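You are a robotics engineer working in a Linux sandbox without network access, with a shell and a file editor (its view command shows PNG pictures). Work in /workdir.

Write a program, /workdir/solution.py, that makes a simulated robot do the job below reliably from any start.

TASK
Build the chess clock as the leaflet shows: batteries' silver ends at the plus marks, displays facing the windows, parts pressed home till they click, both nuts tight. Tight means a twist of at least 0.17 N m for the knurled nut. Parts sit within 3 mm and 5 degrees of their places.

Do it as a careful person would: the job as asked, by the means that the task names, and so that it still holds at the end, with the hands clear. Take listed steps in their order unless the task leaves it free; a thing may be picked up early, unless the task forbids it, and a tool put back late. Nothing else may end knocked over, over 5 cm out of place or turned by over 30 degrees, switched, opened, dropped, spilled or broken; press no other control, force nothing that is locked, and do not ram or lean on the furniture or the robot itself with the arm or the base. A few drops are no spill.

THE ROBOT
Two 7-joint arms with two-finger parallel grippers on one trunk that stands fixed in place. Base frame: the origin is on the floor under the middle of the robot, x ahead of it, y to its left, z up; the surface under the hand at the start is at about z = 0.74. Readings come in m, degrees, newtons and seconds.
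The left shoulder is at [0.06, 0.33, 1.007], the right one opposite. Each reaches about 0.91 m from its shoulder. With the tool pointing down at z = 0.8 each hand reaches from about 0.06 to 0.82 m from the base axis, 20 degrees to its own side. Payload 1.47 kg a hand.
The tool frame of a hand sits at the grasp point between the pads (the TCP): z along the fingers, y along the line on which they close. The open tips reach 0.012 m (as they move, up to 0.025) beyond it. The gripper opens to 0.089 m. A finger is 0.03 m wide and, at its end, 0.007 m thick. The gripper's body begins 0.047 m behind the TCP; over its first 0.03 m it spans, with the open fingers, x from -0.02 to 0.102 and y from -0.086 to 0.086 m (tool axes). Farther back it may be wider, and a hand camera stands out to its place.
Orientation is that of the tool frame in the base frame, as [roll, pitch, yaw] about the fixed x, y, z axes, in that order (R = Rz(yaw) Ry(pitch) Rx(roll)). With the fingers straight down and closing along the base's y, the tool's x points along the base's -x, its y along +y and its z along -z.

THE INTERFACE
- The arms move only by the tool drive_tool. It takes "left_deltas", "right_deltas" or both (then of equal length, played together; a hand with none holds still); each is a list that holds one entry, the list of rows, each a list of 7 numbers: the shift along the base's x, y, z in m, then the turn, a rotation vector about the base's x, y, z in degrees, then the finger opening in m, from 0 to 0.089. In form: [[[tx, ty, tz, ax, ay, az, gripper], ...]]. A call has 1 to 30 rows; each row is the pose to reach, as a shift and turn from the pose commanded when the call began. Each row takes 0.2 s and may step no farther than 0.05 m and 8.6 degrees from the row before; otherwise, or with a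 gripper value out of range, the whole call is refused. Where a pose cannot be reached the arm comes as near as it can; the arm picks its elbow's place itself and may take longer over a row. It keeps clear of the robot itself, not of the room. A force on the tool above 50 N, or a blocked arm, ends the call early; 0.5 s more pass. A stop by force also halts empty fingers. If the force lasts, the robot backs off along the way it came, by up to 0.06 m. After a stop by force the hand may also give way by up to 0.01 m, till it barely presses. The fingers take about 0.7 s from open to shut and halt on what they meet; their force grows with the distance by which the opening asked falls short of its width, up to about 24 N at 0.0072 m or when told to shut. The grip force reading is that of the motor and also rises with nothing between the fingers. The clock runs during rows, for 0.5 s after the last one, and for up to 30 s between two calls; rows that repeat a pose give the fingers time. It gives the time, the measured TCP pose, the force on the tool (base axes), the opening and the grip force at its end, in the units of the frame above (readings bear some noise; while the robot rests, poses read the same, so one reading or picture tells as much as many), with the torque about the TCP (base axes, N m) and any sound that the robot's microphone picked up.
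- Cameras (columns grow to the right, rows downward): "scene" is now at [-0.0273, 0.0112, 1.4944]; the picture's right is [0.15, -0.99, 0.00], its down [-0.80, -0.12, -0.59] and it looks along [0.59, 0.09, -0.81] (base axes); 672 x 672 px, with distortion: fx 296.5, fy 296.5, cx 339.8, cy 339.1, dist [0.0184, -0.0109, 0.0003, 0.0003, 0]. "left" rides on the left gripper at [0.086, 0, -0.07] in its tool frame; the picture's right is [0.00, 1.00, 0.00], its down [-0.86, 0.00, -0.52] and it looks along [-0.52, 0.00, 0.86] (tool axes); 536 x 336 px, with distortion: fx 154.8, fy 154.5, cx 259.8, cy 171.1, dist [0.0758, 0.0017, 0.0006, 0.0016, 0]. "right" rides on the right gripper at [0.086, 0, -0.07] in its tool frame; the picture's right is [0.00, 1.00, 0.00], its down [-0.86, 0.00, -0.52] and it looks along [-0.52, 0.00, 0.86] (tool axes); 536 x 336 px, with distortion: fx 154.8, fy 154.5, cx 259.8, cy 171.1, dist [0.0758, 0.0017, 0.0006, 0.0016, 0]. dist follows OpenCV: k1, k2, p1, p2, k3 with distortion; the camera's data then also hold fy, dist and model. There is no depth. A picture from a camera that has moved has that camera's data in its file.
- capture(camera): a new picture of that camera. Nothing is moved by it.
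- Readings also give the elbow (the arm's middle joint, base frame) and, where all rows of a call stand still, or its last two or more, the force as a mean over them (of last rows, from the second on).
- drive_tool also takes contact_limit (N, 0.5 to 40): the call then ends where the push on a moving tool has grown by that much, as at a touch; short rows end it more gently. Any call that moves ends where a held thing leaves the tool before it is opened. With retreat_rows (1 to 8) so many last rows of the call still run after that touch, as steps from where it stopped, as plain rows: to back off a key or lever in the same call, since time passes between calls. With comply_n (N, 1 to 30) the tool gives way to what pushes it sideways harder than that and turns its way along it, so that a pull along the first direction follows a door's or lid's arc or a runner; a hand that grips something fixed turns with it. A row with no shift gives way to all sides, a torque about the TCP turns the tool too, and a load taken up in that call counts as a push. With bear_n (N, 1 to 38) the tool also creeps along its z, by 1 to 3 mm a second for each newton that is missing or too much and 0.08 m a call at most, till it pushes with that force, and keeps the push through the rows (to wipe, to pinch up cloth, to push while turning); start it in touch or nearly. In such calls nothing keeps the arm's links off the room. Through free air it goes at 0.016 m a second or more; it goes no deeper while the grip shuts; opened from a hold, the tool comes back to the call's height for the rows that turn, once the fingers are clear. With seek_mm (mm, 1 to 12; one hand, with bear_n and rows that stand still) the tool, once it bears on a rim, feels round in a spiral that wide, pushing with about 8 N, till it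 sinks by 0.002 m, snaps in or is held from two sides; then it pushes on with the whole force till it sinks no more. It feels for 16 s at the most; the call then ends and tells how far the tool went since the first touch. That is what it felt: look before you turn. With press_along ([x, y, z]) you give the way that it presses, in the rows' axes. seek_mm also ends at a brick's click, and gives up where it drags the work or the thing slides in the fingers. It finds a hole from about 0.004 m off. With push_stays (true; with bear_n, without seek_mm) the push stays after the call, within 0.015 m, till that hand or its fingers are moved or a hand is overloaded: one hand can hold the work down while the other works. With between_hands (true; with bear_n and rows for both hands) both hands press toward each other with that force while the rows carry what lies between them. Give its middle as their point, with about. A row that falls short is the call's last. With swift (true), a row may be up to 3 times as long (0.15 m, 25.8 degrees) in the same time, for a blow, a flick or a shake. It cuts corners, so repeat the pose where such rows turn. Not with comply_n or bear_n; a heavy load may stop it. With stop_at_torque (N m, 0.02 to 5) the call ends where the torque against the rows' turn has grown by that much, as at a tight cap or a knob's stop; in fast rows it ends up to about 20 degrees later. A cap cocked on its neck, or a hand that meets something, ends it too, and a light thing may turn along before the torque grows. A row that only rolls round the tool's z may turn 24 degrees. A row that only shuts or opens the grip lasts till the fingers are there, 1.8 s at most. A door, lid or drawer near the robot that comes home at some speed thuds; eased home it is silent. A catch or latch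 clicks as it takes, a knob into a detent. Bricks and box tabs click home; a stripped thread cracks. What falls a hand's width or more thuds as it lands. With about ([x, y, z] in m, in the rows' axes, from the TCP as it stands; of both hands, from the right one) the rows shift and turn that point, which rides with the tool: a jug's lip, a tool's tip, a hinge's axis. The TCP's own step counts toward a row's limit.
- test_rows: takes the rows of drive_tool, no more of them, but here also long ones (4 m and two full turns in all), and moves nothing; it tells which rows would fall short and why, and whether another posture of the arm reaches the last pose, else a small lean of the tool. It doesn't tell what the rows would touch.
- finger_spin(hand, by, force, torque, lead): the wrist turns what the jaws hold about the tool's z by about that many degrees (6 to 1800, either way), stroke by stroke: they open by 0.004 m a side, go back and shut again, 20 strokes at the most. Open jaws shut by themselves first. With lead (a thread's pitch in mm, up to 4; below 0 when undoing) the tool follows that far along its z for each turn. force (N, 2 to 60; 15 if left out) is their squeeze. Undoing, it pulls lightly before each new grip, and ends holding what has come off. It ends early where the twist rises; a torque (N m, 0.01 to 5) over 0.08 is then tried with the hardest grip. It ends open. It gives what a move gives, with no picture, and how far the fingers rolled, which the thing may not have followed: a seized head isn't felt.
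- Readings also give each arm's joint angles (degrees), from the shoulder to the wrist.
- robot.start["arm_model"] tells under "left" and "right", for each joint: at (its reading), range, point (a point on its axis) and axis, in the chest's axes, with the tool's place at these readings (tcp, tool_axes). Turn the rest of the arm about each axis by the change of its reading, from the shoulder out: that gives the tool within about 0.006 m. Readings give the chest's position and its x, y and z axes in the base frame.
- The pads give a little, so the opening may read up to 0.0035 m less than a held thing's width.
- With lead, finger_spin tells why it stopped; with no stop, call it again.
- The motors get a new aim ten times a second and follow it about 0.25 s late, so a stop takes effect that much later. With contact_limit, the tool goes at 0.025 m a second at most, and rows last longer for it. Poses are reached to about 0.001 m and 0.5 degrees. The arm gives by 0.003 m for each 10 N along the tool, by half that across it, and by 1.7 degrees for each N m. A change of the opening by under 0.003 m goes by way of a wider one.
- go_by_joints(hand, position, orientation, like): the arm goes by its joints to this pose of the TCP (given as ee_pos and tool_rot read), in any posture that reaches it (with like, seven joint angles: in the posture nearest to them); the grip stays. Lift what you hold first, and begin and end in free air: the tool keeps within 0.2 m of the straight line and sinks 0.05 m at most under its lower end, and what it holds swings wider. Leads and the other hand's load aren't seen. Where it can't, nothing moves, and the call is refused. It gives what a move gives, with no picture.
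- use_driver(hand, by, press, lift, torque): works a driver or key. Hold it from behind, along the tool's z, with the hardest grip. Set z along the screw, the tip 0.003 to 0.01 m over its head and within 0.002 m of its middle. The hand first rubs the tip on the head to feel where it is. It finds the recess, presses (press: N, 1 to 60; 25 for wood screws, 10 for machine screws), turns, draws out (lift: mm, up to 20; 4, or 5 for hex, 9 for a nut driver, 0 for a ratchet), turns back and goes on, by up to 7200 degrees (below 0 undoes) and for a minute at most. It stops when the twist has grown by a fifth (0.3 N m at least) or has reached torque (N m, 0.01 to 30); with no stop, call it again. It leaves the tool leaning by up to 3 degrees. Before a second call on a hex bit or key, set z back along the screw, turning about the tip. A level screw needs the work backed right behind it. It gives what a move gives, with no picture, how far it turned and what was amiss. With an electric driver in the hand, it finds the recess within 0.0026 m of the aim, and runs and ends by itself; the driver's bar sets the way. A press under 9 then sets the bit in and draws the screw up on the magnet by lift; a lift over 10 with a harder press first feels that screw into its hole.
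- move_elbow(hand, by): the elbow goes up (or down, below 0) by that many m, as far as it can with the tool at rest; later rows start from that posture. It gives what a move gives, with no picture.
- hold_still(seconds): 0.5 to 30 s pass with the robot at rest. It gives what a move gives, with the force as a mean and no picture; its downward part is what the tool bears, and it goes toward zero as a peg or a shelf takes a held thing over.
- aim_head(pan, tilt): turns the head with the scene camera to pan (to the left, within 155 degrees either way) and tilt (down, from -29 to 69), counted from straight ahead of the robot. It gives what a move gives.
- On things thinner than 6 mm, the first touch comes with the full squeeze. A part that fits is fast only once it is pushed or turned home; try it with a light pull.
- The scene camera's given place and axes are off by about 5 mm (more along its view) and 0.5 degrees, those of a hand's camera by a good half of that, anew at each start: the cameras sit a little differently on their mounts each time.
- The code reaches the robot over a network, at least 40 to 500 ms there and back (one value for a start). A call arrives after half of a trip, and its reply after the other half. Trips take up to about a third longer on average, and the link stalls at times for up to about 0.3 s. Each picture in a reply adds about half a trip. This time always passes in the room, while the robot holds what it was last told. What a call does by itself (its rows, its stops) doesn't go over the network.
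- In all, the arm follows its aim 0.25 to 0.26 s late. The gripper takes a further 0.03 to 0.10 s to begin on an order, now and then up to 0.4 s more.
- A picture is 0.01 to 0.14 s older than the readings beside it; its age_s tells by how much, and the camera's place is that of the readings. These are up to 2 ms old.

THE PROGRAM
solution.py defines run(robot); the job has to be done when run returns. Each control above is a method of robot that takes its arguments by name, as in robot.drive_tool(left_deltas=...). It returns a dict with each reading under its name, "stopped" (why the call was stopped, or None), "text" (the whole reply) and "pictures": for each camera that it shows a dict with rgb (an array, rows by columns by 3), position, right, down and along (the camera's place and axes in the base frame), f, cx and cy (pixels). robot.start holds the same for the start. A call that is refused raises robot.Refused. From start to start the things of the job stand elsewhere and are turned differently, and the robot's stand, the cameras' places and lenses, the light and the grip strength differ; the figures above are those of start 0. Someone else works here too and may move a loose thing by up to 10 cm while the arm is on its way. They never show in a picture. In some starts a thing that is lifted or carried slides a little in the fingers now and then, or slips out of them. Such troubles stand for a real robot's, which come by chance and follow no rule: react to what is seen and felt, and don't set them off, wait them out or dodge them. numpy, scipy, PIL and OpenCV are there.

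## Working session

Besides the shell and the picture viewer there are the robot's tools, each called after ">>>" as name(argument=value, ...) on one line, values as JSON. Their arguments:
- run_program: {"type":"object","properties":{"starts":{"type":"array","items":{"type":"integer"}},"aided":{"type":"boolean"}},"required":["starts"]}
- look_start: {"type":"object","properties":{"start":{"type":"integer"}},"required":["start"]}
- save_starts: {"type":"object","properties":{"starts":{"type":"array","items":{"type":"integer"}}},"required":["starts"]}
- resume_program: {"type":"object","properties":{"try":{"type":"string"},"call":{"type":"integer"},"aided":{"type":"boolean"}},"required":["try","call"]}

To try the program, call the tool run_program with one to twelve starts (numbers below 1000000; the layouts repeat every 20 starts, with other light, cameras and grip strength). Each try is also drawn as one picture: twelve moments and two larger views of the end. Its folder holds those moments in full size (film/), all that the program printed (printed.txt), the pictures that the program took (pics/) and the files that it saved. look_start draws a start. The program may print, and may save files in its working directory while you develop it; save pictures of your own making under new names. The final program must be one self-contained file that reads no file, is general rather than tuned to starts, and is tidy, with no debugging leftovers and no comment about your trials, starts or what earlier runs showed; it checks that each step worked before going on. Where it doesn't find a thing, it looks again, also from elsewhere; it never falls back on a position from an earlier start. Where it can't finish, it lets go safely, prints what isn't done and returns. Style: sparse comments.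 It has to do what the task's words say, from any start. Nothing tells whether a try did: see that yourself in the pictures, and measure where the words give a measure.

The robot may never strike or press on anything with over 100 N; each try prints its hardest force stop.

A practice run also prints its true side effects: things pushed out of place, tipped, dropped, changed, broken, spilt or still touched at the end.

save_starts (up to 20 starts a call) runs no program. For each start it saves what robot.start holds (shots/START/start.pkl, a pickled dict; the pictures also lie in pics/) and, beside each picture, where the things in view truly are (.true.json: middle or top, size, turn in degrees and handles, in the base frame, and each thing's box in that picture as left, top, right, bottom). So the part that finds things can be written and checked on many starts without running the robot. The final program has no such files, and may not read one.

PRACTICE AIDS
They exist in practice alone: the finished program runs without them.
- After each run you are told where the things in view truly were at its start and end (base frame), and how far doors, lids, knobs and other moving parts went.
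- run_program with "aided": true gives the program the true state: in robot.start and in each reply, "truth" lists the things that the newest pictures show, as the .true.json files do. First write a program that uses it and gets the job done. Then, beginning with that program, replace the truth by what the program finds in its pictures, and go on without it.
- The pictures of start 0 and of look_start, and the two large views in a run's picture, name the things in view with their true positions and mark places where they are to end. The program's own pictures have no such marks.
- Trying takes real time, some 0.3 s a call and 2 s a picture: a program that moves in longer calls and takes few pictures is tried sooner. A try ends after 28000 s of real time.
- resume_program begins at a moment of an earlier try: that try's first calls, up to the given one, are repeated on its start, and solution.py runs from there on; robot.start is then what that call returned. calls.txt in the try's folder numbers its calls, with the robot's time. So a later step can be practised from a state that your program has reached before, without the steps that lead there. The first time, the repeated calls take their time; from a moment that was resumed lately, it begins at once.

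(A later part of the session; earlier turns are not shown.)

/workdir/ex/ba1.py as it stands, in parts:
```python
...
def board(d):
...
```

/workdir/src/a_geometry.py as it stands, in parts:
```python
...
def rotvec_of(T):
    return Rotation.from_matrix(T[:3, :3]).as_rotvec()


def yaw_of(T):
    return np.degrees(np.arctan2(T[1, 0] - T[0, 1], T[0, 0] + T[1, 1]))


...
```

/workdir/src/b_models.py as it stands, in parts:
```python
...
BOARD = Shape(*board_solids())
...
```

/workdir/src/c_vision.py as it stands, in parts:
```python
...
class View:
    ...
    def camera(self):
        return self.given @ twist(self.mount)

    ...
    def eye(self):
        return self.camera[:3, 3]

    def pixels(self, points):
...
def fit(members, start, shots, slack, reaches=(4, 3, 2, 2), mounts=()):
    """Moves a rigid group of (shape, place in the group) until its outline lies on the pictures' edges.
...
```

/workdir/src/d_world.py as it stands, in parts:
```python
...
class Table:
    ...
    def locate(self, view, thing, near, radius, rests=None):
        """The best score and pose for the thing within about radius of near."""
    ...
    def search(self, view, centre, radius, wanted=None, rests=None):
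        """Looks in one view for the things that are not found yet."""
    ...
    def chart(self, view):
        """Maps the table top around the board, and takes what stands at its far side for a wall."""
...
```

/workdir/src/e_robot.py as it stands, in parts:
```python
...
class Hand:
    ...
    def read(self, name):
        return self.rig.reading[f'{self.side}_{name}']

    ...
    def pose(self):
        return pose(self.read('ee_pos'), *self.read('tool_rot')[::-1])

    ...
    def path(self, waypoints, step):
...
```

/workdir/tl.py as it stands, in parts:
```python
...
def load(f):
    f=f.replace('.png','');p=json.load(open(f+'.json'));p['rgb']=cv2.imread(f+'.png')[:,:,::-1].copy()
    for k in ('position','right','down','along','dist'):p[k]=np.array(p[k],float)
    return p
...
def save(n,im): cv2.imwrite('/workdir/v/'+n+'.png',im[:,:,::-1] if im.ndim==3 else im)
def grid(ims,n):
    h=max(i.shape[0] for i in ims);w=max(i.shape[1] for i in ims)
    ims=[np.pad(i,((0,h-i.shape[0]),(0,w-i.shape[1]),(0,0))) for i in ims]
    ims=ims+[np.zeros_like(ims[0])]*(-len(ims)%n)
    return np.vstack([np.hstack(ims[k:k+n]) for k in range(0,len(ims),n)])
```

>>> run_program(starts=[0,2,5,7,9,12,13,15,16,18,19,8], aided=true)

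```text
start 0: the program ran to its end; ended at 101 s after 59 calls; force stops 0; side effects: none; picture: runs/009_start0/film.png
truly, at the start (base frame, m): window panel middle [0.575, 0.405, 0.769], turned -106.0 degrees; long panel middle [0.623, 0.391, 0.769], turned -106.0 degrees; short panel middle [0.541, 0.469, 0.769], turned -106.0 degrees; short panel middle [0.512, 0.369, 0.769], turned -106.0 degrees; top panel middle [0.553, -0.177, 0.749], turned -131.0 degrees; timer module middle [0.602, -0.32, 0.747], turned -145.0 degrees; buzzer middle [0.41, 0.296, 0.748], turned -109.0 degrees; battery middle [0.399, 0.242, 0.747], turned -91.0 degrees; display module middle [0.332, 0.336, 0.762], turned -96.0 degrees; battery middle [0.414, 0.557, 0.747], turned 112.0 degrees; display module middle [0.323, 0.251, 0.762], turned -96.0 degrees; knurled nut middle [0.38, -0.126, 0.746], turned -55.0 degrees; knurled nut middle [0.391, -0.344, 0.746], turned 54.0 degrees; large button middle [0.401, 0.083, 0.748], turned 116.0 degrees; large button middle [0.652, 0.122, 0.748], turned -139.0 degrees; small button middle [0.398, 0.014, 0.748], turned 22.0 degrees
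truly, at the end (base frame, m): window panel middle [0.575, 0.405, 0.769], turned -106.0 degrees; long panel middle [0.623, 0.391, 0.769], turned -106.0 degrees; short panel middle [0.541, 0.469, 0.769], turned -106.0 degrees; short panel middle [0.512, 0.369, 0.769], turned -106.0 degrees; top panel middle [0.553, -0.177, 0.749], turned -131.0 degrees; timer module middle [0.602, -0.32, 0.747], turned -145.0 degrees; buzzer middle [0.41, 0.296, 0.748], turned -109.0 degrees; battery middle [0.399, 0.242, 0.747], turned -91.0 degrees; display module middle [0.332, 0.336, 0.762], turned -96.0 degrees; battery middle [0.414, 0.557, 0.747], turned 112.0 degrees; display module middle [0.323, 0.251, 0.762], turned -96.0 degrees; knurled nut middle [0.38, -0.126, 0.746], turned -55.0 degrees; knurled nut middle [0.391, -0.344, 0.746], turned 54.0 degrees; large button middle [0.401, 0.083, 0.748], turned 116.0 degrees; large button middle [0.652, 0.122, 0.748], turned -139.0 degrees; small button middle [0.398, 0.014, 0.748], turned 22.0 degrees
0.22 every row is in reach
0.2 every row is in reach

start 2: the program ran to its end; ended at 88 s after 56 calls; force stops 0; side effects: none; picture: runs/009_start2/film.png
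truly, at the start (base frame, m): window panel middle [0.721, 0.281, 0.769], turned -76.0 degrees; long panel middle [0.77, 0.293, 0.769], turned -76.0 degrees; short panel middle [0.66, 0.32, 0.769], turned -76.0 degrees; short panel middle [0.685, 0.219, 0.769], turned -76.0 degrees; top panel middle [0.802, -0.186, 0.749], turned -4.0 degrees; timer module middle [0.707, -0.086, 0.747], turned 14.0 degrees; buzzer middle [0.73, 0.047, 0.748], turned 133.0 degrees; battery middle [0.498, 0.302, 0.747], turned 160.0 degrees; display module middle [0.469, 0.197, 0.762], turned -83.0 degrees; battery middle [0.513, 0.024, 0.747], turned 118.0 degrees; display module middle [0.479, 0.111, 0.762], turned -83.0 degrees; knurled nut middle [0.457, -0.287, 0.746], turned -121.0 degrees; knurled nut middle [0.476, -0.358, 0.746], turned -117.0 degrees; large button middle [0.519, -0.109, 0.748], turned 136.0 degrees; large button middle [0.43, -0.111, 0.748], turned -63.0 degrees; small button middle [0.533, -0.43, 0.748], turned 29.0 degrees
truly, at the end (base frame, m): window panel middle [0.721, 0.281, 0.769], turned -76.0 degrees; long panel middle [0.77, 0.293, 0.769], turned -76.0 degrees; short panel middle [0.66, 0.32, 0.769], turned -76.0 degrees; short panel middle [0.685, 0.219, 0.769], turned -76.0 degrees; top panel middle [0.802, -0.186, 0.749], turned -4.0 degrees; timer module middle [0.707, -0.086, 0.747], turned 14.0 degrees; battery middle [0.498, 0.302, 0.747], turned 160.0 degrees; display module middle [0.469, 0.197, 0.762], turned -83.0 degrees; battery middle [0.513, 0.024, 0.747], turned 118.0 degrees; display module middle [0.479, 0.111, 0.762], turned -83.0 degrees; knurled nut middle [0.457, -0.287, 0.746], turned -121.0 degrees; knurled nut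 middle [0.476, -0.358, 0.746], turned -117.0 degrees; large button middle [0.519, -0.109, 0.748], turned 136.0 degrees; large button middle [0.43, -0.111, 0.748], turned -63.0 degrees; small button middle [0.533, -0.43, 0.748], turned 29.0 degrees; small button middle [0.791, 0.036, 0.748], turned -74.0 degrees
0.22 every row is in reach
0.2 right hand would fall short: row 1 (row 1: the arm would meet the robot's body; short by 0.018 m and 2.0 degrees; another posture of the arm reaches the last pose)

start 5: the program ran to its end; ended at 87 s after 55 calls; force stops 0; side effects: none; picture: runs/009_start5/film.png
truly, at the start (base frame, m): window panel middle [0.659, 0.201, 0.769], turned -81.0 degrees; long panel middle [0.709, 0.208, 0.769], turned -81.0 degrees; short panel middle [0.602, 0.245, 0.769], turned -81.0 degrees; short panel middle [0.618, 0.142, 0.769], turned -81.0 degrees; top panel middle [0.687, -0.358, 0.749], turned 11.0 degrees; timer module middle [0.483, -0.109, 0.747], turned 10.0 degrees; buzzer middle [0.54, -0.158, 0.748], turned -34.0 degrees; battery middle [0.548, 0.216, 0.747], turned 85.0 degrees; display module middle [0.462, 0.127, 0.762], turned -102.0 degrees; battery middle [0.713, 0.032, 0.747], turned 46.0 degrees; display module middle [0.444, 0.043, 0.762], turned -102.0 degrees; knurled nut middle [0.533, -0.412, 0.746], turned 3.0 degrees; knurled nut middle [0.593, -0.493, 0.746], turned 5.0 degrees; large button middle [0.638, -0.253, 0.748], turned -179.0 degrees; large button middle [0.446, -0.434, 0.748], turned 155.0 degrees; small button middle [0.483, -0.288, 0.748], turned 11.0 degrees
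truly, at the end (base frame, m): window panel middle [0.659, 0.201, 0.769], turned -81.0 degrees; long panel middle [0.709, 0.208, 0.769], turned -81.0 degrees; short panel middle [0.602, 0.245, 0.769], turned -81.0 degrees; short panel middle [0.618, 0.142, 0.769], turned -81.0 degrees; top panel middle [0.687, -0.358, 0.749], turned 11.0 degrees; timer module middle [0.483, -0.109, 0.747], turned 10.0 degrees; buzzer middle [0.54, -0.158, 0.748], turned -34.0 degrees; battery middle [0.548, 0.216, 0.747], turned 85.0 degrees; display module middle [0.462, 0.127, 0.762], turned -102.0 degrees; battery middle [0.713, 0.032, 0.747], turned 46.0 degrees; display module middle [0.444, 0.043, 0.762], turned -102.0 degrees; knurled nut middle [0.533, -0.412, 0.746], turned 3.0 degrees; knurled nut middle [0.593, -0.493, 0.746], turned 5.0 degrees; large button middle [0.638, -0.253, 0.748], turned -179.0 degrees; large button middle [0.446, -0.434, 0.748], turned 155.0 degrees; small button middle [0.483, -0.288, 0.748], turned 11.0 degrees
0.22 every row is in reach
0.2 every row is in reach

start 7: the program ran to its end; ended at 88 s after 57 calls; force stops 0; side effects: none; picture: runs/009_start7/film.png
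truly, at the start (base frame, m): window panel middle [0.567, 0.214, 0.769], turned -92.0 degrees; long panel middle [0.617, 0.212, 0.769], turned -92.0 degrees; short panel middle [0.519, 0.267, 0.769], turned -92.0 degrees; short panel middle [0.515, 0.163, 0.769], turned -92.0 degrees; top panel middle [0.66, -0.273, 0.749], turned 64.0 degrees; timer module middle [0.472, -0.309, 0.747], turned 38.0 degrees; buzzer middle [0.709, -0.048, 0.748], turned 133.0 degrees; battery middle [0.677, 0.139, 0.747], turned 173.0 degrees; display module middle [0.432, 0.132, 0.762], turned -95.0 degrees; battery middle [0.741, 0.048, 0.747], turned -22.0 degrees; display module middle [0.425, 0.046, 0.762], turned -95.0 degrees; knurled nut middle [0.502, -0.413, 0.746], turned 119.0 degrees; knurled nut middle [0.413, -0.418, 0.746], turned 98.0 degrees; large button middle [0.663, 0.072, 0.748], turned 100.0 degrees; large button middle [0.724, -0.126, 0.748], turned -51.0 degrees; small button middle [0.47, -0.122, 0.748], turned 18.0 degrees
truly, at the end (base frame, m): window panel middle [0.567, 0.214, 0.769], turned -92.0 degrees; long panel middle [0.617, 0.212, 0.769], turned -92.0 degrees; short panel middle [0.519, 0.267, 0.769], turned -92.0 degrees; short panel middle [0.515, 0.163, 0.769], turned -92.0 degrees; top panel middle [0.66, -0.273, 0.749], turned 64.0 degrees; timer module middle [0.472, -0.309, 0.747], turned 38.0 degrees; buzzer middle [0.709, -0.048, 0.748], turned 133.0 degrees; battery middle [0.677, 0.139, 0.747], turned 173.0 degrees; display module middle [0.432, 0.132, 0.762], turned -95.0 degrees; battery middle [0.741, 0.048, 0.747], turned -22.0 degrees; display module middle [0.425, 0.046, 0.762], turned -95.0 degrees; knurled nut middle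 [0.502, -0.413, 0.746], turned 119.0 degrees; knurled nut middle [0.413, -0.418, 0.746], turned 98.0 degrees; large button middle [0.663, 0.072, 0.748], turned 100.0 degrees; large button middle [0.724, -0.126, 0.748], turned -51.0 degrees; small button middle [0.47, -0.122, 0.748], turned 18.0 degrees
0.22 every row is in reach
0.2 every row is in reach

start 9: the program ran to its end; ended at 89 s after 55 calls; force stops 0; side effects: none; picture: runs/009_start9/film.png
truly, at the start (base frame, m): window panel middle [0.65, 0.265, 0.769], turned -102.0 degrees; long panel middle [0.699, 0.254, 0.769], turned -102.0 degrees; short panel middle [0.613, 0.327, 0.769], turned -102.0 degrees; short panel middle [0.59, 0.225, 0.769], turned -102.0 degrees; top panel middle [0.792, -0.205, 0.749], turned 67.0 degrees; timer module middle [0.609, -0.126, 0.747], turned 16.0 degrees; buzzer middle [0.541, -0.012, 0.748], turned -20.0 degrees; battery middle [0.451, 0.059, 0.747], turned 137.0 degrees; display module middle [0.531, 0.282, 0.762], turned -90.0 degrees; battery middle [0.539, 0.471, 0.747], turned -19.0 degrees; display module middle [0.531, 0.196, 0.762], turned -90.0 degrees; knurled nut middle [0.442, -0.216, 0.746], turned 74.0 degrees; knurled nut middle [0.582, -0.303, 0.746], turned -7.0 degrees; large button middle [0.775, 0.102, 0.748], turned 62.0 degrees; large button middle [0.827, -0.032, 0.748], turned -13.0 degrees; small button middle [0.607, -0.185, 0.748], turned 41.0 degrees
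truly, at the end (base frame, m): window panel middle [0.65, 0.265, 0.769], turned -102.0 degrees; long panel middle [0.699, 0.254, 0.769], turned -102.0 degrees; short panel middle [0.613, 0.327, 0.769], turned -102.0 degrees; short panel middle [0.59, 0.225, 0.769], turned -102.0 degrees; top panel middle [0.792, -0.205, 0.749], turned 67.0 degrees; timer module middle [0.609, -0.126, 0.747], turned 16.0 degrees; buzzer middle [0.541, -0.012, 0.748], turned -20.0 degrees; battery middle [0.451, 0.059, 0.747], turned 137.0 degrees; display module middle [0.531, 0.282, 0.762], turned -90.0 degrees; battery middle [0.539, 0.471, 0.747], turned -19.0 degrees; display module middle [0.531, 0.196, 0.762], turned -90.0 degrees; knurled nut middle [0.442, -0.216, 0.746], turned 74.0 degrees; knurled nut middle [0.582, -0.303, 0.746], turned -7.0 degrees; large button middle [0.775, 0.102, 0.748], turned 62.0 degrees; large button middle [0.827, -0.032, 0.748], turned -13.0 degrees; small button middle [0.607, -0.185, 0.748], turned 41.0 degrees
0.22 every row is in reach
0.2 every row is in reach

start 12: the program ran to its end; ended at 110 s after 58 calls; force stops 0; side effects: none; picture: runs/009_start12/film.png
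truly, at the start (base frame, m): window panel middle [0.751, 0.28, 0.769], turned -85.0 degrees; long panel middle [0.8, 0.284, 0.769], turned -85.0 degrees; short panel middle [0.696, 0.328, 0.769], turned -85.0 degrees; short panel middle [0.705, 0.224, 0.769], turned -85.0 degrees; top panel middle [0.696, -0.398, 0.749], turned -88.0 degrees; timer module middle [0.754, -0.048, 0.747], turned -83.0 degrees; buzzer middle [0.508, -0.3, 0.748], turned 31.0 degrees; battery middle [0.469, 0.262, 0.747], turned -177.0 degrees; display module middle [0.529, 0.194, 0.762], turned -82.0 degrees; battery middle [0.591, 0.355, 0.747], turned 145.0 degrees; display module middle [0.541, 0.109, 0.762], turned -82.0 degrees; knurled nut middle [0.49, -0.357, 0.746], turned 30.0 degrees; knurled nut middle [0.54, -0.357, 0.746], turned -82.0 degrees; large button middle [0.558, -0.522, 0.748], turned -106.0 degrees; large button middle [0.509, -0.004, 0.748], turned -39.0 degrees; small button middle [0.543, -0.101, 0.748], turned 42.0 degrees
truly, at the end (base frame, m): window panel middle [0.751, 0.28, 0.769], turned -85.0 degrees; long panel middle [0.8, 0.284, 0.769], turned -85.0 degrees; short panel middle [0.696, 0.328, 0.769], turned -85.0 degrees; short panel middle [0.705, 0.224, 0.769], turned -85.0 degrees; top panel middle [0.696, -0.398, 0.749], turned -88.0 degrees; timer module middle [0.754, -0.048, 0.747], turned -83.0 degrees; buzzer middle [0.508, -0.3, 0.748], turned 31.0 degrees; battery middle [0.469, 0.262, 0.747], turned -177.0 degrees; display module middle [0.529, 0.194, 0.762], turned -82.0 degrees; battery middle [0.591, 0.355, 0.747], turned 145.0 degrees; display module middle [0.541, 0.109, 0.762], turned -82.0 degrees; knurled nut middle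 [0.49, -0.357, 0.746], turned 30.0 degrees; knurled nut middle [0.54, -0.357, 0.746], turned -82.0 degrees; large button middle [0.558, -0.522, 0.748], turned -106.0 degrees; large button middle [0.509, -0.004, 0.748], turned -39.0 degrees; small button middle [0.543, -0.101, 0.748], turned 42.0 degrees
0.22 every row is in reach
0.2 every row is in reach

start 13: the program ran to its end; ended at 85 s after 55 calls; force stops 0; side effects: none; picture: runs/009_start13/film.png
truly, at the start (base frame, m): window panel middle [0.732, 0.313, 0.769], turned -101.0 degrees; long panel middle [0.781, 0.304, 0.769], turned -101.0 degrees; short panel middle [0.692, 0.374, 0.769], turned -101.0 degrees; short panel middle [0.673, 0.272, 0.769], turned -101.0 degrees; top panel middle [0.777, -0.11, 0.749], turned -96.0 degrees; timer module middle [0.536, -0.36, 0.747], turned 107.0 degrees; buzzer middle [0.477, 0.037, 0.748], turned -126.0 degrees; battery middle [0.574, 0.401, 0.747], turned 45.0 degrees; display module middle [0.497, 0.197, 0.762], turned -101.0 degrees; battery middle [0.452, 0.309, 0.747], turned -100.0 degrees; display module middle [0.48, 0.113, 0.762], turned -101.0 degrees; knurled nut middle [0.478, -0.13, 0.746], turned -101.0 degrees; knurled nut middle [0.605, -0.267, 0.746], turned 27.0 degrees; large button middle [0.466, -0.289, 0.748], turned 172.0 degrees; large button middle [0.528, 0.032, 0.748], turned -30.0 degrees; small button middle [0.48, -0.083, 0.748], turned -46.0 degrees
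truly, at the end (base frame, m): window panel middle [0.732, 0.313, 0.769], turned -101.0 degrees; long panel middle [0.781, 0.304, 0.769], turned -101.0 degrees; short panel middle [0.692, 0.374, 0.769], turned -101.0 degrees; short panel middle [0.673, 0.272, 0.769], turned -101.0 degrees; top panel middle [0.777, -0.11, 0.749], turned -96.0 degrees; timer module middle [0.536, -0.36, 0.747], turned 107.0 degrees; buzzer middle [0.477, 0.037, 0.748], turned -126.0 degrees; battery middle [0.574, 0.401, 0.747], turned 45.0 degrees; display module middle [0.497, 0.197, 0.762], turned -101.0 degrees; battery middle [0.452, 0.309, 0.747], turned -100.0 degrees; display module middle [0.48, 0.113, 0.762], turned -101.0 degrees; knurled nut middle [0.478, -0.13, 0.746], turned -101.0 degrees; knurled nut middle [0.605, -0.267, 0.746], turned 27.0 degrees; large button middle [0.466, -0.289, 0.748], turned 172.0 degrees; large button middle [0.528, 0.032, 0.748], turned -30.0 degrees; small button middle [0.48, -0.083, 0.748], turned -46.0 degrees
0.22 every row is in reach
0.2 every row is in reach

start 15: the program ran to its end; ended at 100 s after 61 calls; force stops 0; side effects: none; picture: runs/009_start15/film.png
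truly, at the start (base frame, m): window panel middle [0.489, 0.19, 0.769], turned -72.0 degrees; long panel middle [0.536, 0.206, 0.769], turned -72.0 degrees; short panel middle [0.425, 0.224, 0.769], turned -72.0 degrees; short panel middle [0.458, 0.125, 0.769], turned -72.0 degrees; top panel middle [0.609, -0.201, 0.749], turned 89.0 degrees; timer module middle [0.372, -0.103, 0.747], turned 82.0 degrees; buzzer middle [0.613, -0.429, 0.748], turned -3.0 degrees; battery middle [0.535, 0.38, 0.747], turned 109.0 degrees; display module middle [0.344, 0.166, 0.762], turned -88.0 degrees; battery middle [0.326, -0.002, 0.747], turned -51.0 degrees; display module middle [0.347, 0.08, 0.762], turned -88.0 degrees; knurled nut middle [0.351, -0.343, 0.746], turned 161.0 degrees; knurled nut middle [0.305, -0.345, 0.746], turned 9.0 degrees; large button middle [0.619, -0.341, 0.748], turned 111.0 degrees; large button middle [0.494, -0.354, 0.748], turned -159.0 degrees; small button middle [0.301, -0.185, 0.748], turned 98.0 degrees
truly, at the end (base frame, m): window panel middle [0.489, 0.19, 0.769], turned -72.0 degrees; long panel middle [0.536, 0.206, 0.769], turned -72.0 degrees; short panel middle [0.425, 0.224, 0.769], turned -72.0 degrees; short panel middle [0.458, 0.125, 0.769], turned -72.0 degrees; top panel middle [0.609, -0.201, 0.749], turned 89.0 degrees; timer module middle [0.372, -0.103, 0.747], turned 82.0 degrees; buzzer middle [0.613, -0.429, 0.748], turned -3.0 degrees; battery middle [0.535, 0.38, 0.747], turned 109.0 degrees; display module middle [0.344, 0.166, 0.762], turned -88.0 degrees; battery middle [0.326, -0.002, 0.747], turned -51.0 degrees; display module middle [0.347, 0.08, 0.762], turned -88.0 degrees; knurled nut middle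 [0.351, -0.343, 0.746], turned 161.0 degrees; knurled nut middle [0.305, -0.345, 0.746], turned 9.0 degrees; large button middle [0.619, -0.341, 0.748], turned 111.0 degrees; large button middle [0.494, -0.354, 0.748], turned -159.0 degrees; small button middle [0.301, -0.185, 0.748], turned 98.0 degrees
0.22 every row is in reach
0.2 every row is in reach

start 16: the program ran to its end; ended at 92 s after 55 calls; force stops 0; side effects: none; picture: runs/009_start16/film.png
truly, at the start (base frame, m): window panel middle [0.613, 0.314, 0.769], turned -108.0 degrees; long panel middle [0.661, 0.299, 0.769], turned -108.0 degrees; short panel middle [0.581, 0.379, 0.769], turned -108.0 degrees; short panel middle [0.55, 0.28, 0.769], turned -108.0 degrees; top panel middle [0.638, -0.184, 0.749], turned -112.0 degrees; timer module middle [0.707, 0.11, 0.747], turned -151.0 degrees; buzzer middle [0.53, -0.455, 0.748], turned 172.0 degrees; battery middle [0.383, 0.231, 0.747], turned -87.0 degrees; display module middle [0.453, 0.222, 0.762], turned -72.0 degrees; battery middle [0.441, 0.462, 0.747], turned -12.0 degrees; display module middle [0.479, 0.14, 0.762], turned -72.0 degrees; knurled nut middle [0.373, -0.251, 0.746], turned 1.0 degrees; knurled nut middle [0.439, -0.148, 0.746], turned -12.0 degrees; large button middle [0.448, -0.29, 0.748], turned -134.0 degrees; large button middle [0.518, -0.113, 0.748], turned -124.0 degrees; small button middle [0.511, -0.061, 0.748], turned -28.0 degrees
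truly, at the end (base frame, m): window panel middle [0.613, 0.314, 0.769], turned -108.0 degrees; long panel middle [0.661, 0.299, 0.769], turned -108.0 degrees; short panel middle [0.581, 0.379, 0.769], turned -108.0 degrees; short panel middle [0.55, 0.28, 0.769], turned -108.0 degrees; top panel middle [0.638, -0.184, 0.749], turned -112.0 degrees; timer module middle [0.707, 0.11, 0.747], turned -151.0 degrees; buzzer middle [0.53, -0.455, 0.748], turned 172.0 degrees; battery middle [0.383, 0.231, 0.747], turned -87.0 degrees; display module middle [0.453, 0.222, 0.762], turned -72.0 degrees; battery middle [0.441, 0.462, 0.747], turned -12.0 degrees; display module middle [0.479, 0.14, 0.762], turned -72.0 degrees; knurled nut middle [0.373, -0.251, 0.746], turned 1.0 degrees; knurled nut middle [0.439, -0.148, 0.746], turned -12.0 degrees; large button middle [0.448, -0.29, 0.748], turned -134.0 degrees; large button middle [0.518, -0.113, 0.748], turned -124.0 degrees; small button middle [0.511, -0.061, 0.748], turned -28.0 degrees
0.22 every row is in reach
0.2 every row is in reach

start 18: the program ran to its end; ended at 105 s after 59 calls; force stops 0; side effects: none; picture: runs/009_start18/film.png
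truly, at the start (base frame, m): window panel middle [0.638, 0.16, 0.769], turned -74.0 degrees; long panel middle [0.686, 0.174, 0.769], turned -74.0 degrees; short panel middle [0.576, 0.196, 0.769], turned -74.0 degrees; short panel middle [0.605, 0.096, 0.769], turned -74.0 degrees; top panel middle [0.377, -0.308, 0.749], turned -86.0 degrees; timer module middle [0.376, -0.042, 0.747], turned 120.0 degrees; buzzer middle [0.434, -0.44, 0.748], turned -125.0 degrees; battery middle [0.506, 0.085, 0.747], turned -3.0 degrees; display module middle [0.418, 0.142, 0.762], turned -86.0 degrees; battery middle [0.392, -0.143, 0.747], turned 131.0 degrees; display module middle [0.425, 0.056, 0.762], turned -86.0 degrees; knurled nut middle [0.496, -0.315, 0.746], turned -50.0 degrees; knurled nut middle [0.367, -0.537, 0.746], turned 77.0 degrees; large button middle [0.649, -0.467, 0.748], turned 47.0 degrees; large button middle [0.754, -0.374, 0.748], turned 40.0 degrees; small button middle [0.613, -0.004, 0.748], turned -137.0 degrees
truly, at the end (base frame, m): window panel middle [0.638, 0.16, 0.769], turned -74.0 degrees; long panel middle [0.686, 0.174, 0.769], turned -74.0 degrees; short panel middle [0.576, 0.196, 0.769], turned -74.0 degrees; short panel middle [0.605, 0.096, 0.769], turned -74.0 degrees; top panel middle [0.377, -0.308, 0.749], turned -86.0 degrees; timer module middle [0.376, -0.042, 0.747], turned 120.0 degrees; buzzer middle [0.434, -0.44, 0.748], turned -125.0 degrees; battery middle [0.506, 0.085, 0.747], turned -3.0 degrees; display module middle [0.418, 0.142, 0.762], turned -86.0 degrees; battery middle [0.392, -0.143, 0.747], turned 131.0 degrees; display module middle [0.425, 0.056, 0.762], turned -86.0 degrees; knurled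 nut middle [0.496, -0.315, 0.746], turned -50.0 degrees; knurled nut middle [0.367, -0.537, 0.746], turned 77.0 degrees; large button middle [0.649, -0.467, 0.748], turned 47.0 degrees; large button middle [0.754, -0.374, 0.748], turned 40.0 degrees; small button middle [0.613, -0.004, 0.748], turned -137.0 degrees
0.22 every row is in reach
0.2 every row is in reach

start 19: the program ran to its end; ended at 105 s after 55 calls; force stops 0; side effects: none; picture: runs/009_start19/film.png
truly, at the start (base frame, m): window panel middle [0.659, 0.256, 0.769], turned -98.0 degrees; long panel middle [0.709, 0.248, 0.769], turned -98.0 degrees; short panel middle [0.618, 0.314, 0.769], turned -98.0 degrees; short panel middle [0.602, 0.211, 0.769], turned -98.0 degrees; top panel middle [0.671, -0.455, 0.749], turned -160.0 degrees; timer module middle [0.767, -0.3, 0.747], turned -56.0 degrees; buzzer middle [0.501, -0.128, 0.748], turned -55.0 degrees; battery middle [0.571, 0.118, 0.747], turned -150.0 degrees; display module middle [0.493, 0.177, 0.762], turned -101.0 degrees; battery middle [0.772, 0.032, 0.747], turned 179.0 degrees; display module middle [0.476, 0.092, 0.762], turned -101.0 degrees; knurled nut middle [0.477, -0.305, 0.746], turned 39.0 degrees; knurled nut middle [0.523, -0.388, 0.746], turned 95.0 degrees; large button middle [0.594, -0.309, 0.748], turned -133.0 degrees; large button middle [0.684, -0.21, 0.748], turned 43.0 degrees; small button middle [0.515, -0.232, 0.748], turned -151.0 degrees
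truly, at the end (base frame, m): window panel middle [0.659, 0.256, 0.769], turned -98.0 degrees; long panel middle [0.709, 0.248, 0.769], turned -98.0 degrees; short panel middle [0.618, 0.314, 0.769], turned -98.0 degrees; short panel middle [0.602, 0.211, 0.769], turned -98.0 degrees; top panel middle [0.671, -0.455, 0.749], turned -160.0 degrees; timer module middle [0.767, -0.3, 0.747], turned -56.0 degrees; buzzer middle [0.501, -0.128, 0.748], turned -55.0 degrees; battery middle [0.571, 0.118, 0.747], turned -150.0 degrees; display module middle [0.493, 0.177, 0.762], turned -101.0 degrees; battery middle [0.772, 0.032, 0.747], turned 179.0 degrees; display module middle [0.476, 0.092, 0.762], turned -101.0 degrees; knurled nut middle [0.477, -0.305, 0.746], turned 39.0 degrees; knurled nut middle [0.523, -0.388, 0.746], turned 95.0 degrees; large button middle [0.594, -0.309, 0.748], turned -133.0 degrees; large button middle [0.684, -0.21, 0.748], turned 43.0 degrees; small button middle [0.515, -0.232, 0.748], turned -151.0 degrees
0.22 every row is in reach
0.2 every row is in reach

start 8: the program ran to its end; ended at 107 s after 59 calls; force stops 0; side effects: none; picture: runs/009_start8/film.png
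truly, at the start (base frame, m): window panel middle [0.585, 0.204, 0.769], turned -74.0 degrees; long panel middle [0.633, 0.218, 0.769], turned -74.0 degrees; short panel middle [0.523, 0.241, 0.769], turned -74.0 degrees; short panel middle [0.551, 0.141, 0.769], turned -74.0 degrees; top panel middle [0.582, -0.334, 0.749], turned -92.0 degrees; timer module middle [0.69, -0.303, 0.747], turned -48.0 degrees; buzzer middle [0.387, -0.407, 0.748], turned 78.0 degrees; battery middle [0.45, 0.385, 0.747], turned 109.0 degrees; display module middle [0.342, 0.139, 0.762], turned -81.0 degrees; battery middle [0.453, 0.077, 0.747], turned -123.0 degrees; display module middle [0.356, 0.054, 0.762], turned -81.0 degrees; knurled nut middle [0.477, -0.334, 0.746], turned -44.0 degrees; knurled nut middle [0.469, -0.425, 0.746], turned -121.0 degrees; large button middle [0.401, -0.308, 0.748], turned 91.0 degrees; large button middle [0.593, -0.521, 0.748], turned -8.0 degrees; small button middle [0.685, -0.168, 0.748], turned 123.0 degrees
truly, at the end (base frame, m): window panel middle [0.585, 0.204, 0.769], turned -74.0 degrees; long panel middle [0.633, 0.218, 0.769], turned -74.0 degrees; short panel middle [0.523, 0.241, 0.769], turned -74.0 degrees; short panel middle [0.551, 0.141, 0.769], turned -74.0 degrees; top panel middle [0.582, -0.334, 0.749], turned -92.0 degrees; timer module middle [0.69, -0.303, 0.747], turned -48.0 degrees; buzzer middle [0.387, -0.407, 0.748], turned 78.0 degrees; battery middle [0.45, 0.385, 0.747], turned 109.0 degrees; display module middle [0.342, 0.139, 0.762], turned -81.0 degrees; battery middle [0.453, 0.077, 0.747], turned -123.0 degrees; display module middle [0.356, 0.054, 0.762], turned -81.0 degrees; knurled nut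 middle [0.477, -0.334, 0.746], turned -44.0 degrees; knurled nut middle [0.469, -0.425, 0.746], turned -121.0 degrees; large button middle [0.401, -0.308, 0.748], turned 91.0 degrees; large button middle [0.593, -0.521, 0.748], turned -8.0 degrees; small button middle [0.685, -0.168, 0.748], turned 123.0 degrees
0.22 every row is in reach
0.2 every row is in reach
```

```bash
cd /workdir && mkdir -p keep/009 && cp -r runs/009_* keep/009/ && cat runs/009_start2/log.txt | cut -c1-250; ls runs/009_start2/pics | grep png | tr '\n' ' '; grep -h "found board" runs/009*/log.txt
cat >> tl.py <<'E'
def record(d):
    """list of (name,args,reply) with rgb restored"""
    out=[];f=open(d+'/record.pkl','rb')
    try:
        while True: out.append(pickle.load(f))
    except EOFError: pass
    for c in('left','right','scene'):
        fs=sorted(glob.glob(f'{d}/pics/*_{c}.png'),key=lambda s:int(os.path.basename(s).split('_')[0]))
        ps=[o['pictures'][c] for n,a,o in out if c in o['pictures']]
        if len(fs)!=len(ps): print('PIC COUNT',c,len(fs),len(ps))
        for p,x in zip(ps,fs): p['rgb']=cv2.imread(x)[:,:,::-1].copy()
    return out
def src(*names):
    return ''.join(open(f).read() for f in sorted(glob.glob('/workdir/src/*.py')) if not names or os.path.basename(f)[0] in names[0])
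E
python3 - <<'E'
import tl,cv2
ims=[]
for s in (0,2,7,9,15,18):
    r=tl.record(f'runs/009_start{s}')
    p=[o['pictures']['scene'] for n,a,o in r if 'scene' in o['pictures']]
    print(len(p),[n for n,a,o in r if 'scene' in o['pictures']])
    ims.append(p[-1]['rgb'][100:500])
tl.save('a',tl.grid(ims,2))
E
```

```text
   [5] aim_he r {'pan': 0, 'tilt': 52} F[0.2, 1.0, 0.0] w0.0 
found board 0.72 [0.632 0.043 0.777] 0 0
45 -15 True 0.881774973564453
135 20 True 0.8549869194494937
225 -15 True 0.881774973564453
315 20 False 0.8549869194494937
0.7 every row is in reach
0.71 every row is in reach
0.715 every row is in reach
0.72 every row is in reach
0.3 every row is in reach
0.25 every row is in reach
0.22 every row is in reach
0.2 every row is in reach
45 -15 True 0.881774973564453
135 20 True 0.8549869194494937
225 -15 False 0.881774973564453
315 20 False 0.8549869194494937
0.7 every row is in reach
0.71 every row is in reach
0.715 every row is in reach
0.72 every row is in reach
0.3 every row is in reach
0.25 every row is in reach
0.22 every row is in reach
0.2 right hand would fall short: row 1 (row 1: the arm would meet the robot's body; short by 0.018 m and 2.0 degrees; another posture of the arm reaches the last pose)
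000_left.png 000_right.png 000_scene.png 008_scene.png 012_left.png 015_left.png 017_left.png 020_left.png 022_left.png 025_left.png 027_left.png 030_left.png 043_right.png 046_right.png 048_right.png 051_right.png 053_right.png 056_right.png 058_right.png found board 0.74 [0.494 0.093 0.777] 0 0
found board 0.73 [ 0.629 -0.002  0.777] 3 0
found board 0.67 [0.64  0.064 0.777] 3 0
found board 0.73 [ 0.488 -0.053  0.777] 0 0
found board 0.7 [0.609 0.054 0.777] 0 0
found board 0.74 [ 0.54  -0.099  0.777] 0 0
found board 0.7 [ 0.647 -0.056  0.777] 0 0
found board 0.72 [0.632 0.043 0.777] 0 0
found board 0.7 [ 0.654 -0.102  0.777] 0 0
found board 0.72 [ 0.592 -0.042  0.777] 0 0
found board 0.7 [ 0.528 -0.046  0.777] 0 0
found board 0.72 [0.637 0.046 0.777] 0 0
2 ['start', 'capture']
2 ['start', 'capture']
2 ['start', 'capture']
2 ['start', 'capture']
2 ['start', 'capture']
2 ['start', 'capture']
```

View /workdir/v/a.png

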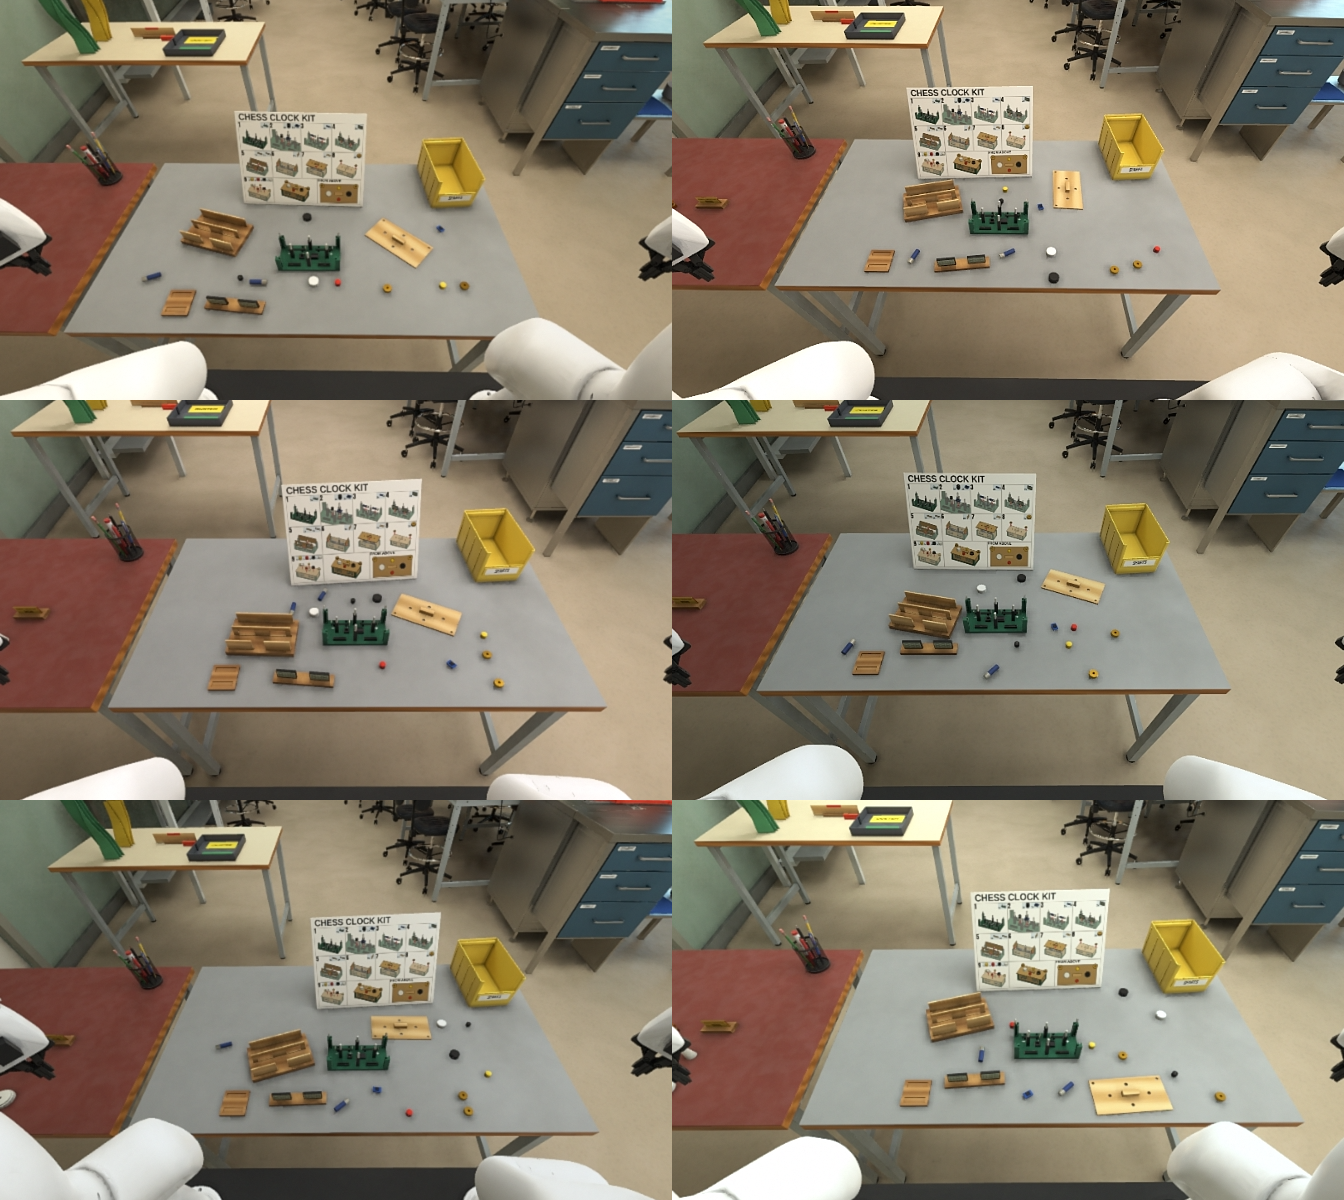

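```bash
cd /workdir && cat >> tl.py <<'E'
def overlay(G,view,bodies,others=(),k=3,crop=True,pad=14,reach=2):
    pts,g,off,w=G['find_edges'](view,bodies,others,reach)
    im=cv2.resize(np.clip(view.image*(150/view.grey),0,255),None,fx=k,fy=k,interpolation=cv2.INTER_CUBIC)
    im=(255*(np.clip(im,0,255)/255)**.75).astype(np.uint8)
    uv=view.pixels(pts) if len(pts) else np.zeros((0,2))
    for (u,v),o,ww in zip(uv,off,w):
        c=(0,255,0) if abs(o)<.8 and ww>.15 else (255,0,255)
        cv2.circle(im,(int(round((u+.5)*k-.5)),int(round((v+.5)*k-.5))),0 if k<5 else 1,c,-1)
    if crop:
        uv=view.pixels(np.concatenate([G['carry'](T,s.corners) for s,T in bodies]))
        lo=np.clip(uv.min(0)-pad,0,np.array(view.image.shape[1::-1])-10).astype(int)*k;hi=np.maximum(uv.max(0)+pad,10).astype(int)*k
        im=im[lo[1]:hi[1],lo[0]:hi[0]]
    return im
def views(G,rec,cam,mount):
    out=[]
    for n,a,o in rec[1:]:
        if cam in o['pictures']:
            rob=[(G['gripper'](o[h+'_width']),G['pose'](o[h+'_ee_pos'],*o[h+'_tool_rot'][::-1])) for h in('left','right')]
            out.append(G['View'](o['pictures'][cam],mount,rob))
    return out
E
cat > ex/t_cal.py <<'E'
import sys,time;sys.path[:0]=['/workdir']
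import tl,json,io,contextlib
exec(tl.src('abcd'));G=globals();np.set_printoptions(precision=2,suppress=True,linewidth=200)
ims=[]
for s in map(int,sys.argv[1:]):
    rec=tl.record(f'keep/009/009_start{s}');T=Table();v=tl.views(G,rec,'scene',np.zeros(6))[0];T.chart(v);T.search(v,[.55,0],.75,[T.board])
    for h in('left','right'):
        m=np.zeros(6);vs=tl.views(G,rec,h,m)[:-4];t0=time.time();P=[]
        for v in vs:
            sc,B=T.locate(v,T.board,T.board.pose[:3,3],.02)
            f=fit([(BOARD,np.eye(4))],B,[(v,np.eye(4),[])],np.array([.01,.01,.004,.5,.5,10]),(5,4,3,2,2));P.append(f.pose)
            print(' ',round(sc,2),B[:3,3]*1e3,f.pose[:3,3]*1e3,np.degrees(rotvec_of(f.pose)),round(f.support,2),f.count)
        A=np.vstack([np.hstack([np.eye(3),-v.camera[:3,:3]]) for v in vs]+[np.eye(6)[3:]*.1]);x=np.linalg.lstsq(A,np.concatenate([p[:3,3] for p in P]+[np.zeros(3)]),rcond=None)[0]
        m[:3]=x[3:]
        f=fit([(BOARD,np.eye(4))],pose(x[:3],yaw_of(P[0])),[(v,np.eye(4),[]) for v in vs],np.array([.01,.01,.004,0,0,10]),(4,3,2,2,2,2),[m])
        print(s,h,f.pose[:3,3]*1e3,round(yaw_of(f.pose),2),round(f.support,2),m[:3]*1e3,np.degrees(m[3:]),f.spread[:3]*1e3,round(time.time()-t0,1))
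        ims+=[tl.overlay(G,v,[(BOARD,f.pose)]) for v in vs[1:3]]
tl.save('a',tl.grid(ims[:2],2))
E
python3 ex/t_cal.py 0 2
```

```text
Traceback (most recent call last):
  File "/workdir/ex/t_cal.py", line 6, in <module>
    rec=tl.record(f'keep/009/009_start{s}');T=Table();v=tl.views(G,rec,'scene',np.zeros(6))[0];T.chart(v);T.search(v,[.55,0],.75,[T.board])
                                                        ~~~~~~~~^^^^^^^^^^^^^^^^^^^^^^^^^^^
  File "/workdir/tl.py", line 65, in views
    rob=[(G['gripper'](o[h+'_width']),G['pose'](o[h+'_ee_pos'],*o[h+'_tool_rot'][::-1])) for h in('left','right')]
                       ~^^^^^^^^^^^^
KeyError: 'left_width'
```

View /workdir/v/a.png

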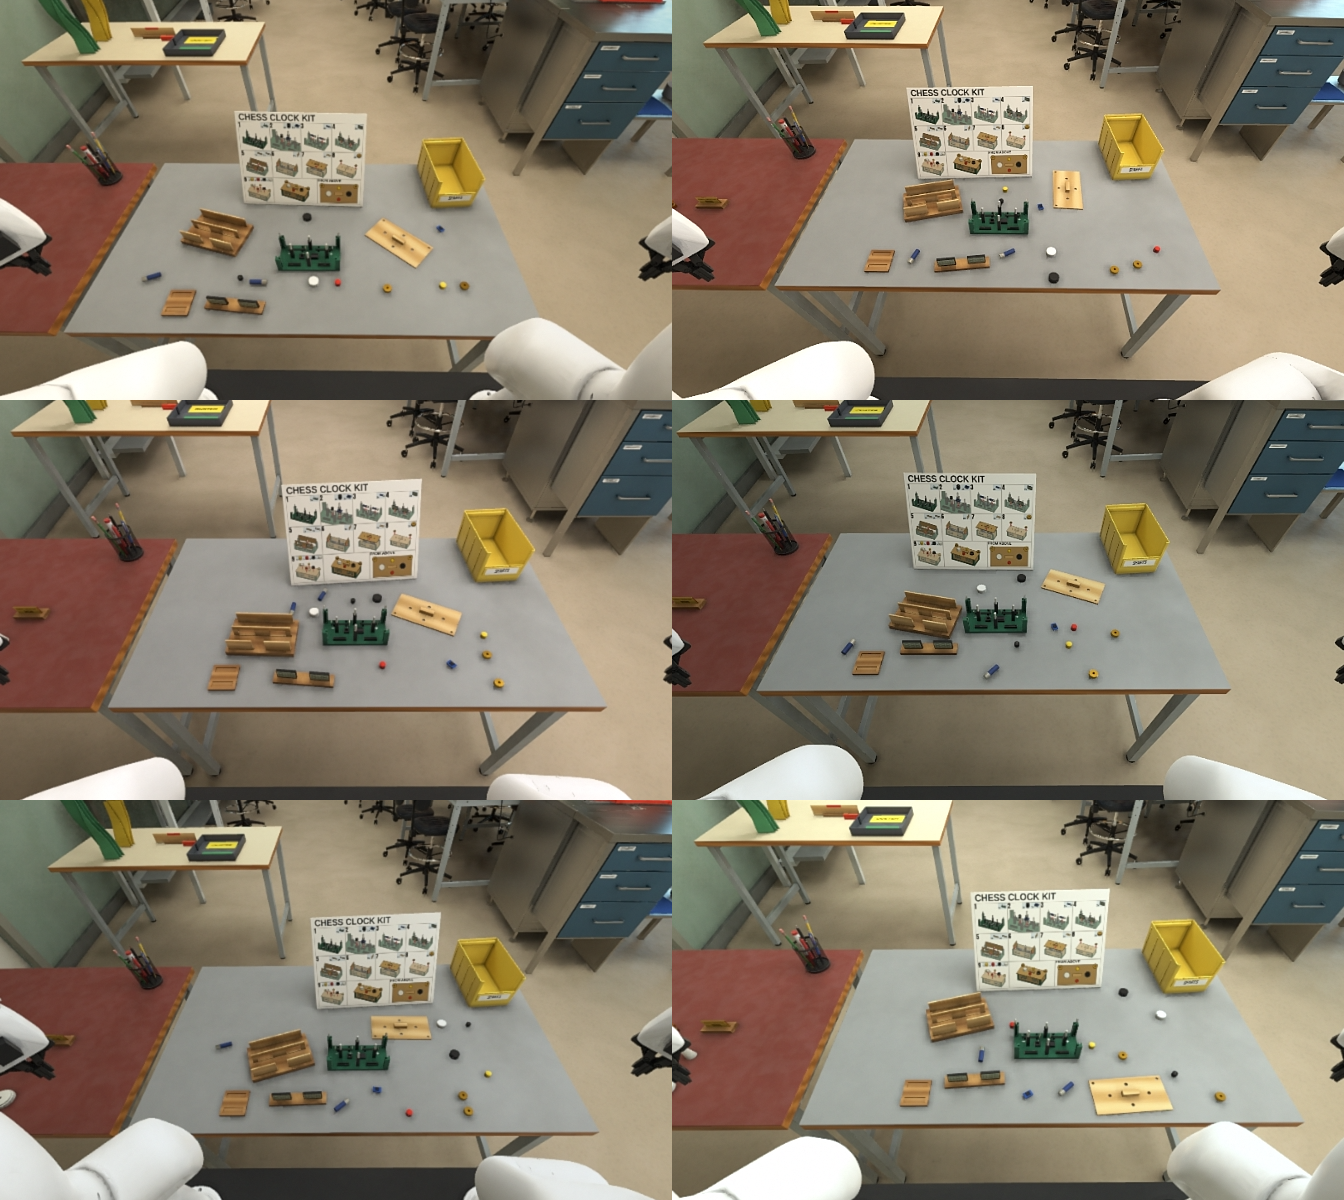

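```bash
cd /workdir && python3 - <<'E'
s=open('tl.py').read()
s=s.replace("""    out=[]
    for n,a,o in rec[1:]:
        if cam""","""    out=[];o=dict(rec[0][2])
    for n,a,o1 in rec[1:]:
        o.update(o1)
        if cam""")
open('tl.py','w').write(s)
E
python3 ex/t_cal.py 0 2
```

```text
found board 0.74 [0.49 0.09 0.78] 0 0
  0.81 [489.8  100.61 740.  ] [489.35 100.07 743.63] [ 0.31 -0.1  -0.15] 0.89 1768
  0.82 [482.02  96.72 740.  ] [481.64  97.15 742.8 ] [-0.09 -0.15 -0.12] 0.85 1723
  0.78 [485.91  96.72 740.  ] [487.52  98.52 744.73] [ 0.23 -0.25 -0.07] 0.93 1481
  0.76 [485.91 104.5  740.  ] [489.13 103.19 742.57] [ 0.17  0.11 -0.14] 0.84 1663
  0.8 [482.02 100.61 740.  ] [482.96 101.47 744.72] [-0.13  0.21 -0.06] 0.9 1532
0 left [485.33 100.1  739.95] -0.11 0.88 [1.01 1.27 5.2 ] [0.06 0.2  0.09] [0.03 0.04 0.12] 8.5
  0.83 [485.91 100.61 740.  ] [485.56 101.16 736.2 ] [ 0.25  0.02 -0.01] 0.85 1556
  0.75 [485.91 100.61 740.  ] [484.75  99.96 736.5 ] [-0.18 -0.06 -0.11] 0.83 1470
  0.86 [485.91 100.61 740.  ] [486.83 100.47 737.  ] [ 0.21 -0.11 -0.01] 0.86 1681
  0.71 [485.91 100.61 740.  ] [485.01 100.78 736.46] [ 0.17  0.17 -0.1 ] 0.85 1402
0 right [484.83 100.37 739.33] 0.11 0.85 [-0.9  2.  -2.1] [-0.11  0.25 -0.03] [0.05 0.07 0.16] 6.3
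found board 0.72 [0.63 0.04 0.78] 0 0
  0.85 [636.1   50.82 740.  ] [634.32  50.6  737.89] [ 0.12 -0.2  -0.06] 0.88 1600
  0.8 [636.1   50.82 740.  ] [636.17  50.25 738.24] [-0.08  0.    0.02] 0.88 1561
  0.8 [636.1   50.82 740.  ] [634.88  50.23 737.9 ] [ 0.11 -0.14  0.01] 0.92 1461
  0.78 [636.1   50.82 740.  ] [633.47  49.78 738.51] [ 0.23  0.02 -0.03] 0.86 1728
2 left [634.82  49.99 740.04] -0.16 0.88 [-0.34 -0.12 -2.26] [-0.13  0.08  0.21] [0.05 0.04 0.17] 6.5
  0.81 [636.1   50.82 740.  ] [635.08  51.25 740.83] [ 0.18  0.2  -0.21] 0.91 1419
  0.8 [636.1   46.93 740.  ] [634.77  47.56 740.53] [ 0.07 -0.07 -0.31] 0.89 1449
  0.89 [636.1   50.82 740.  ] [635.26  50.37 741.48] [ 0.32  0.1  -0.13] 0.89 1862
2 right [634.33  49.63 739.12] -0.12 0.89 [-0.01  0.72  2.51] [0.12 0.26 0.03] [0.08 0.05 0.19] 4.6
```

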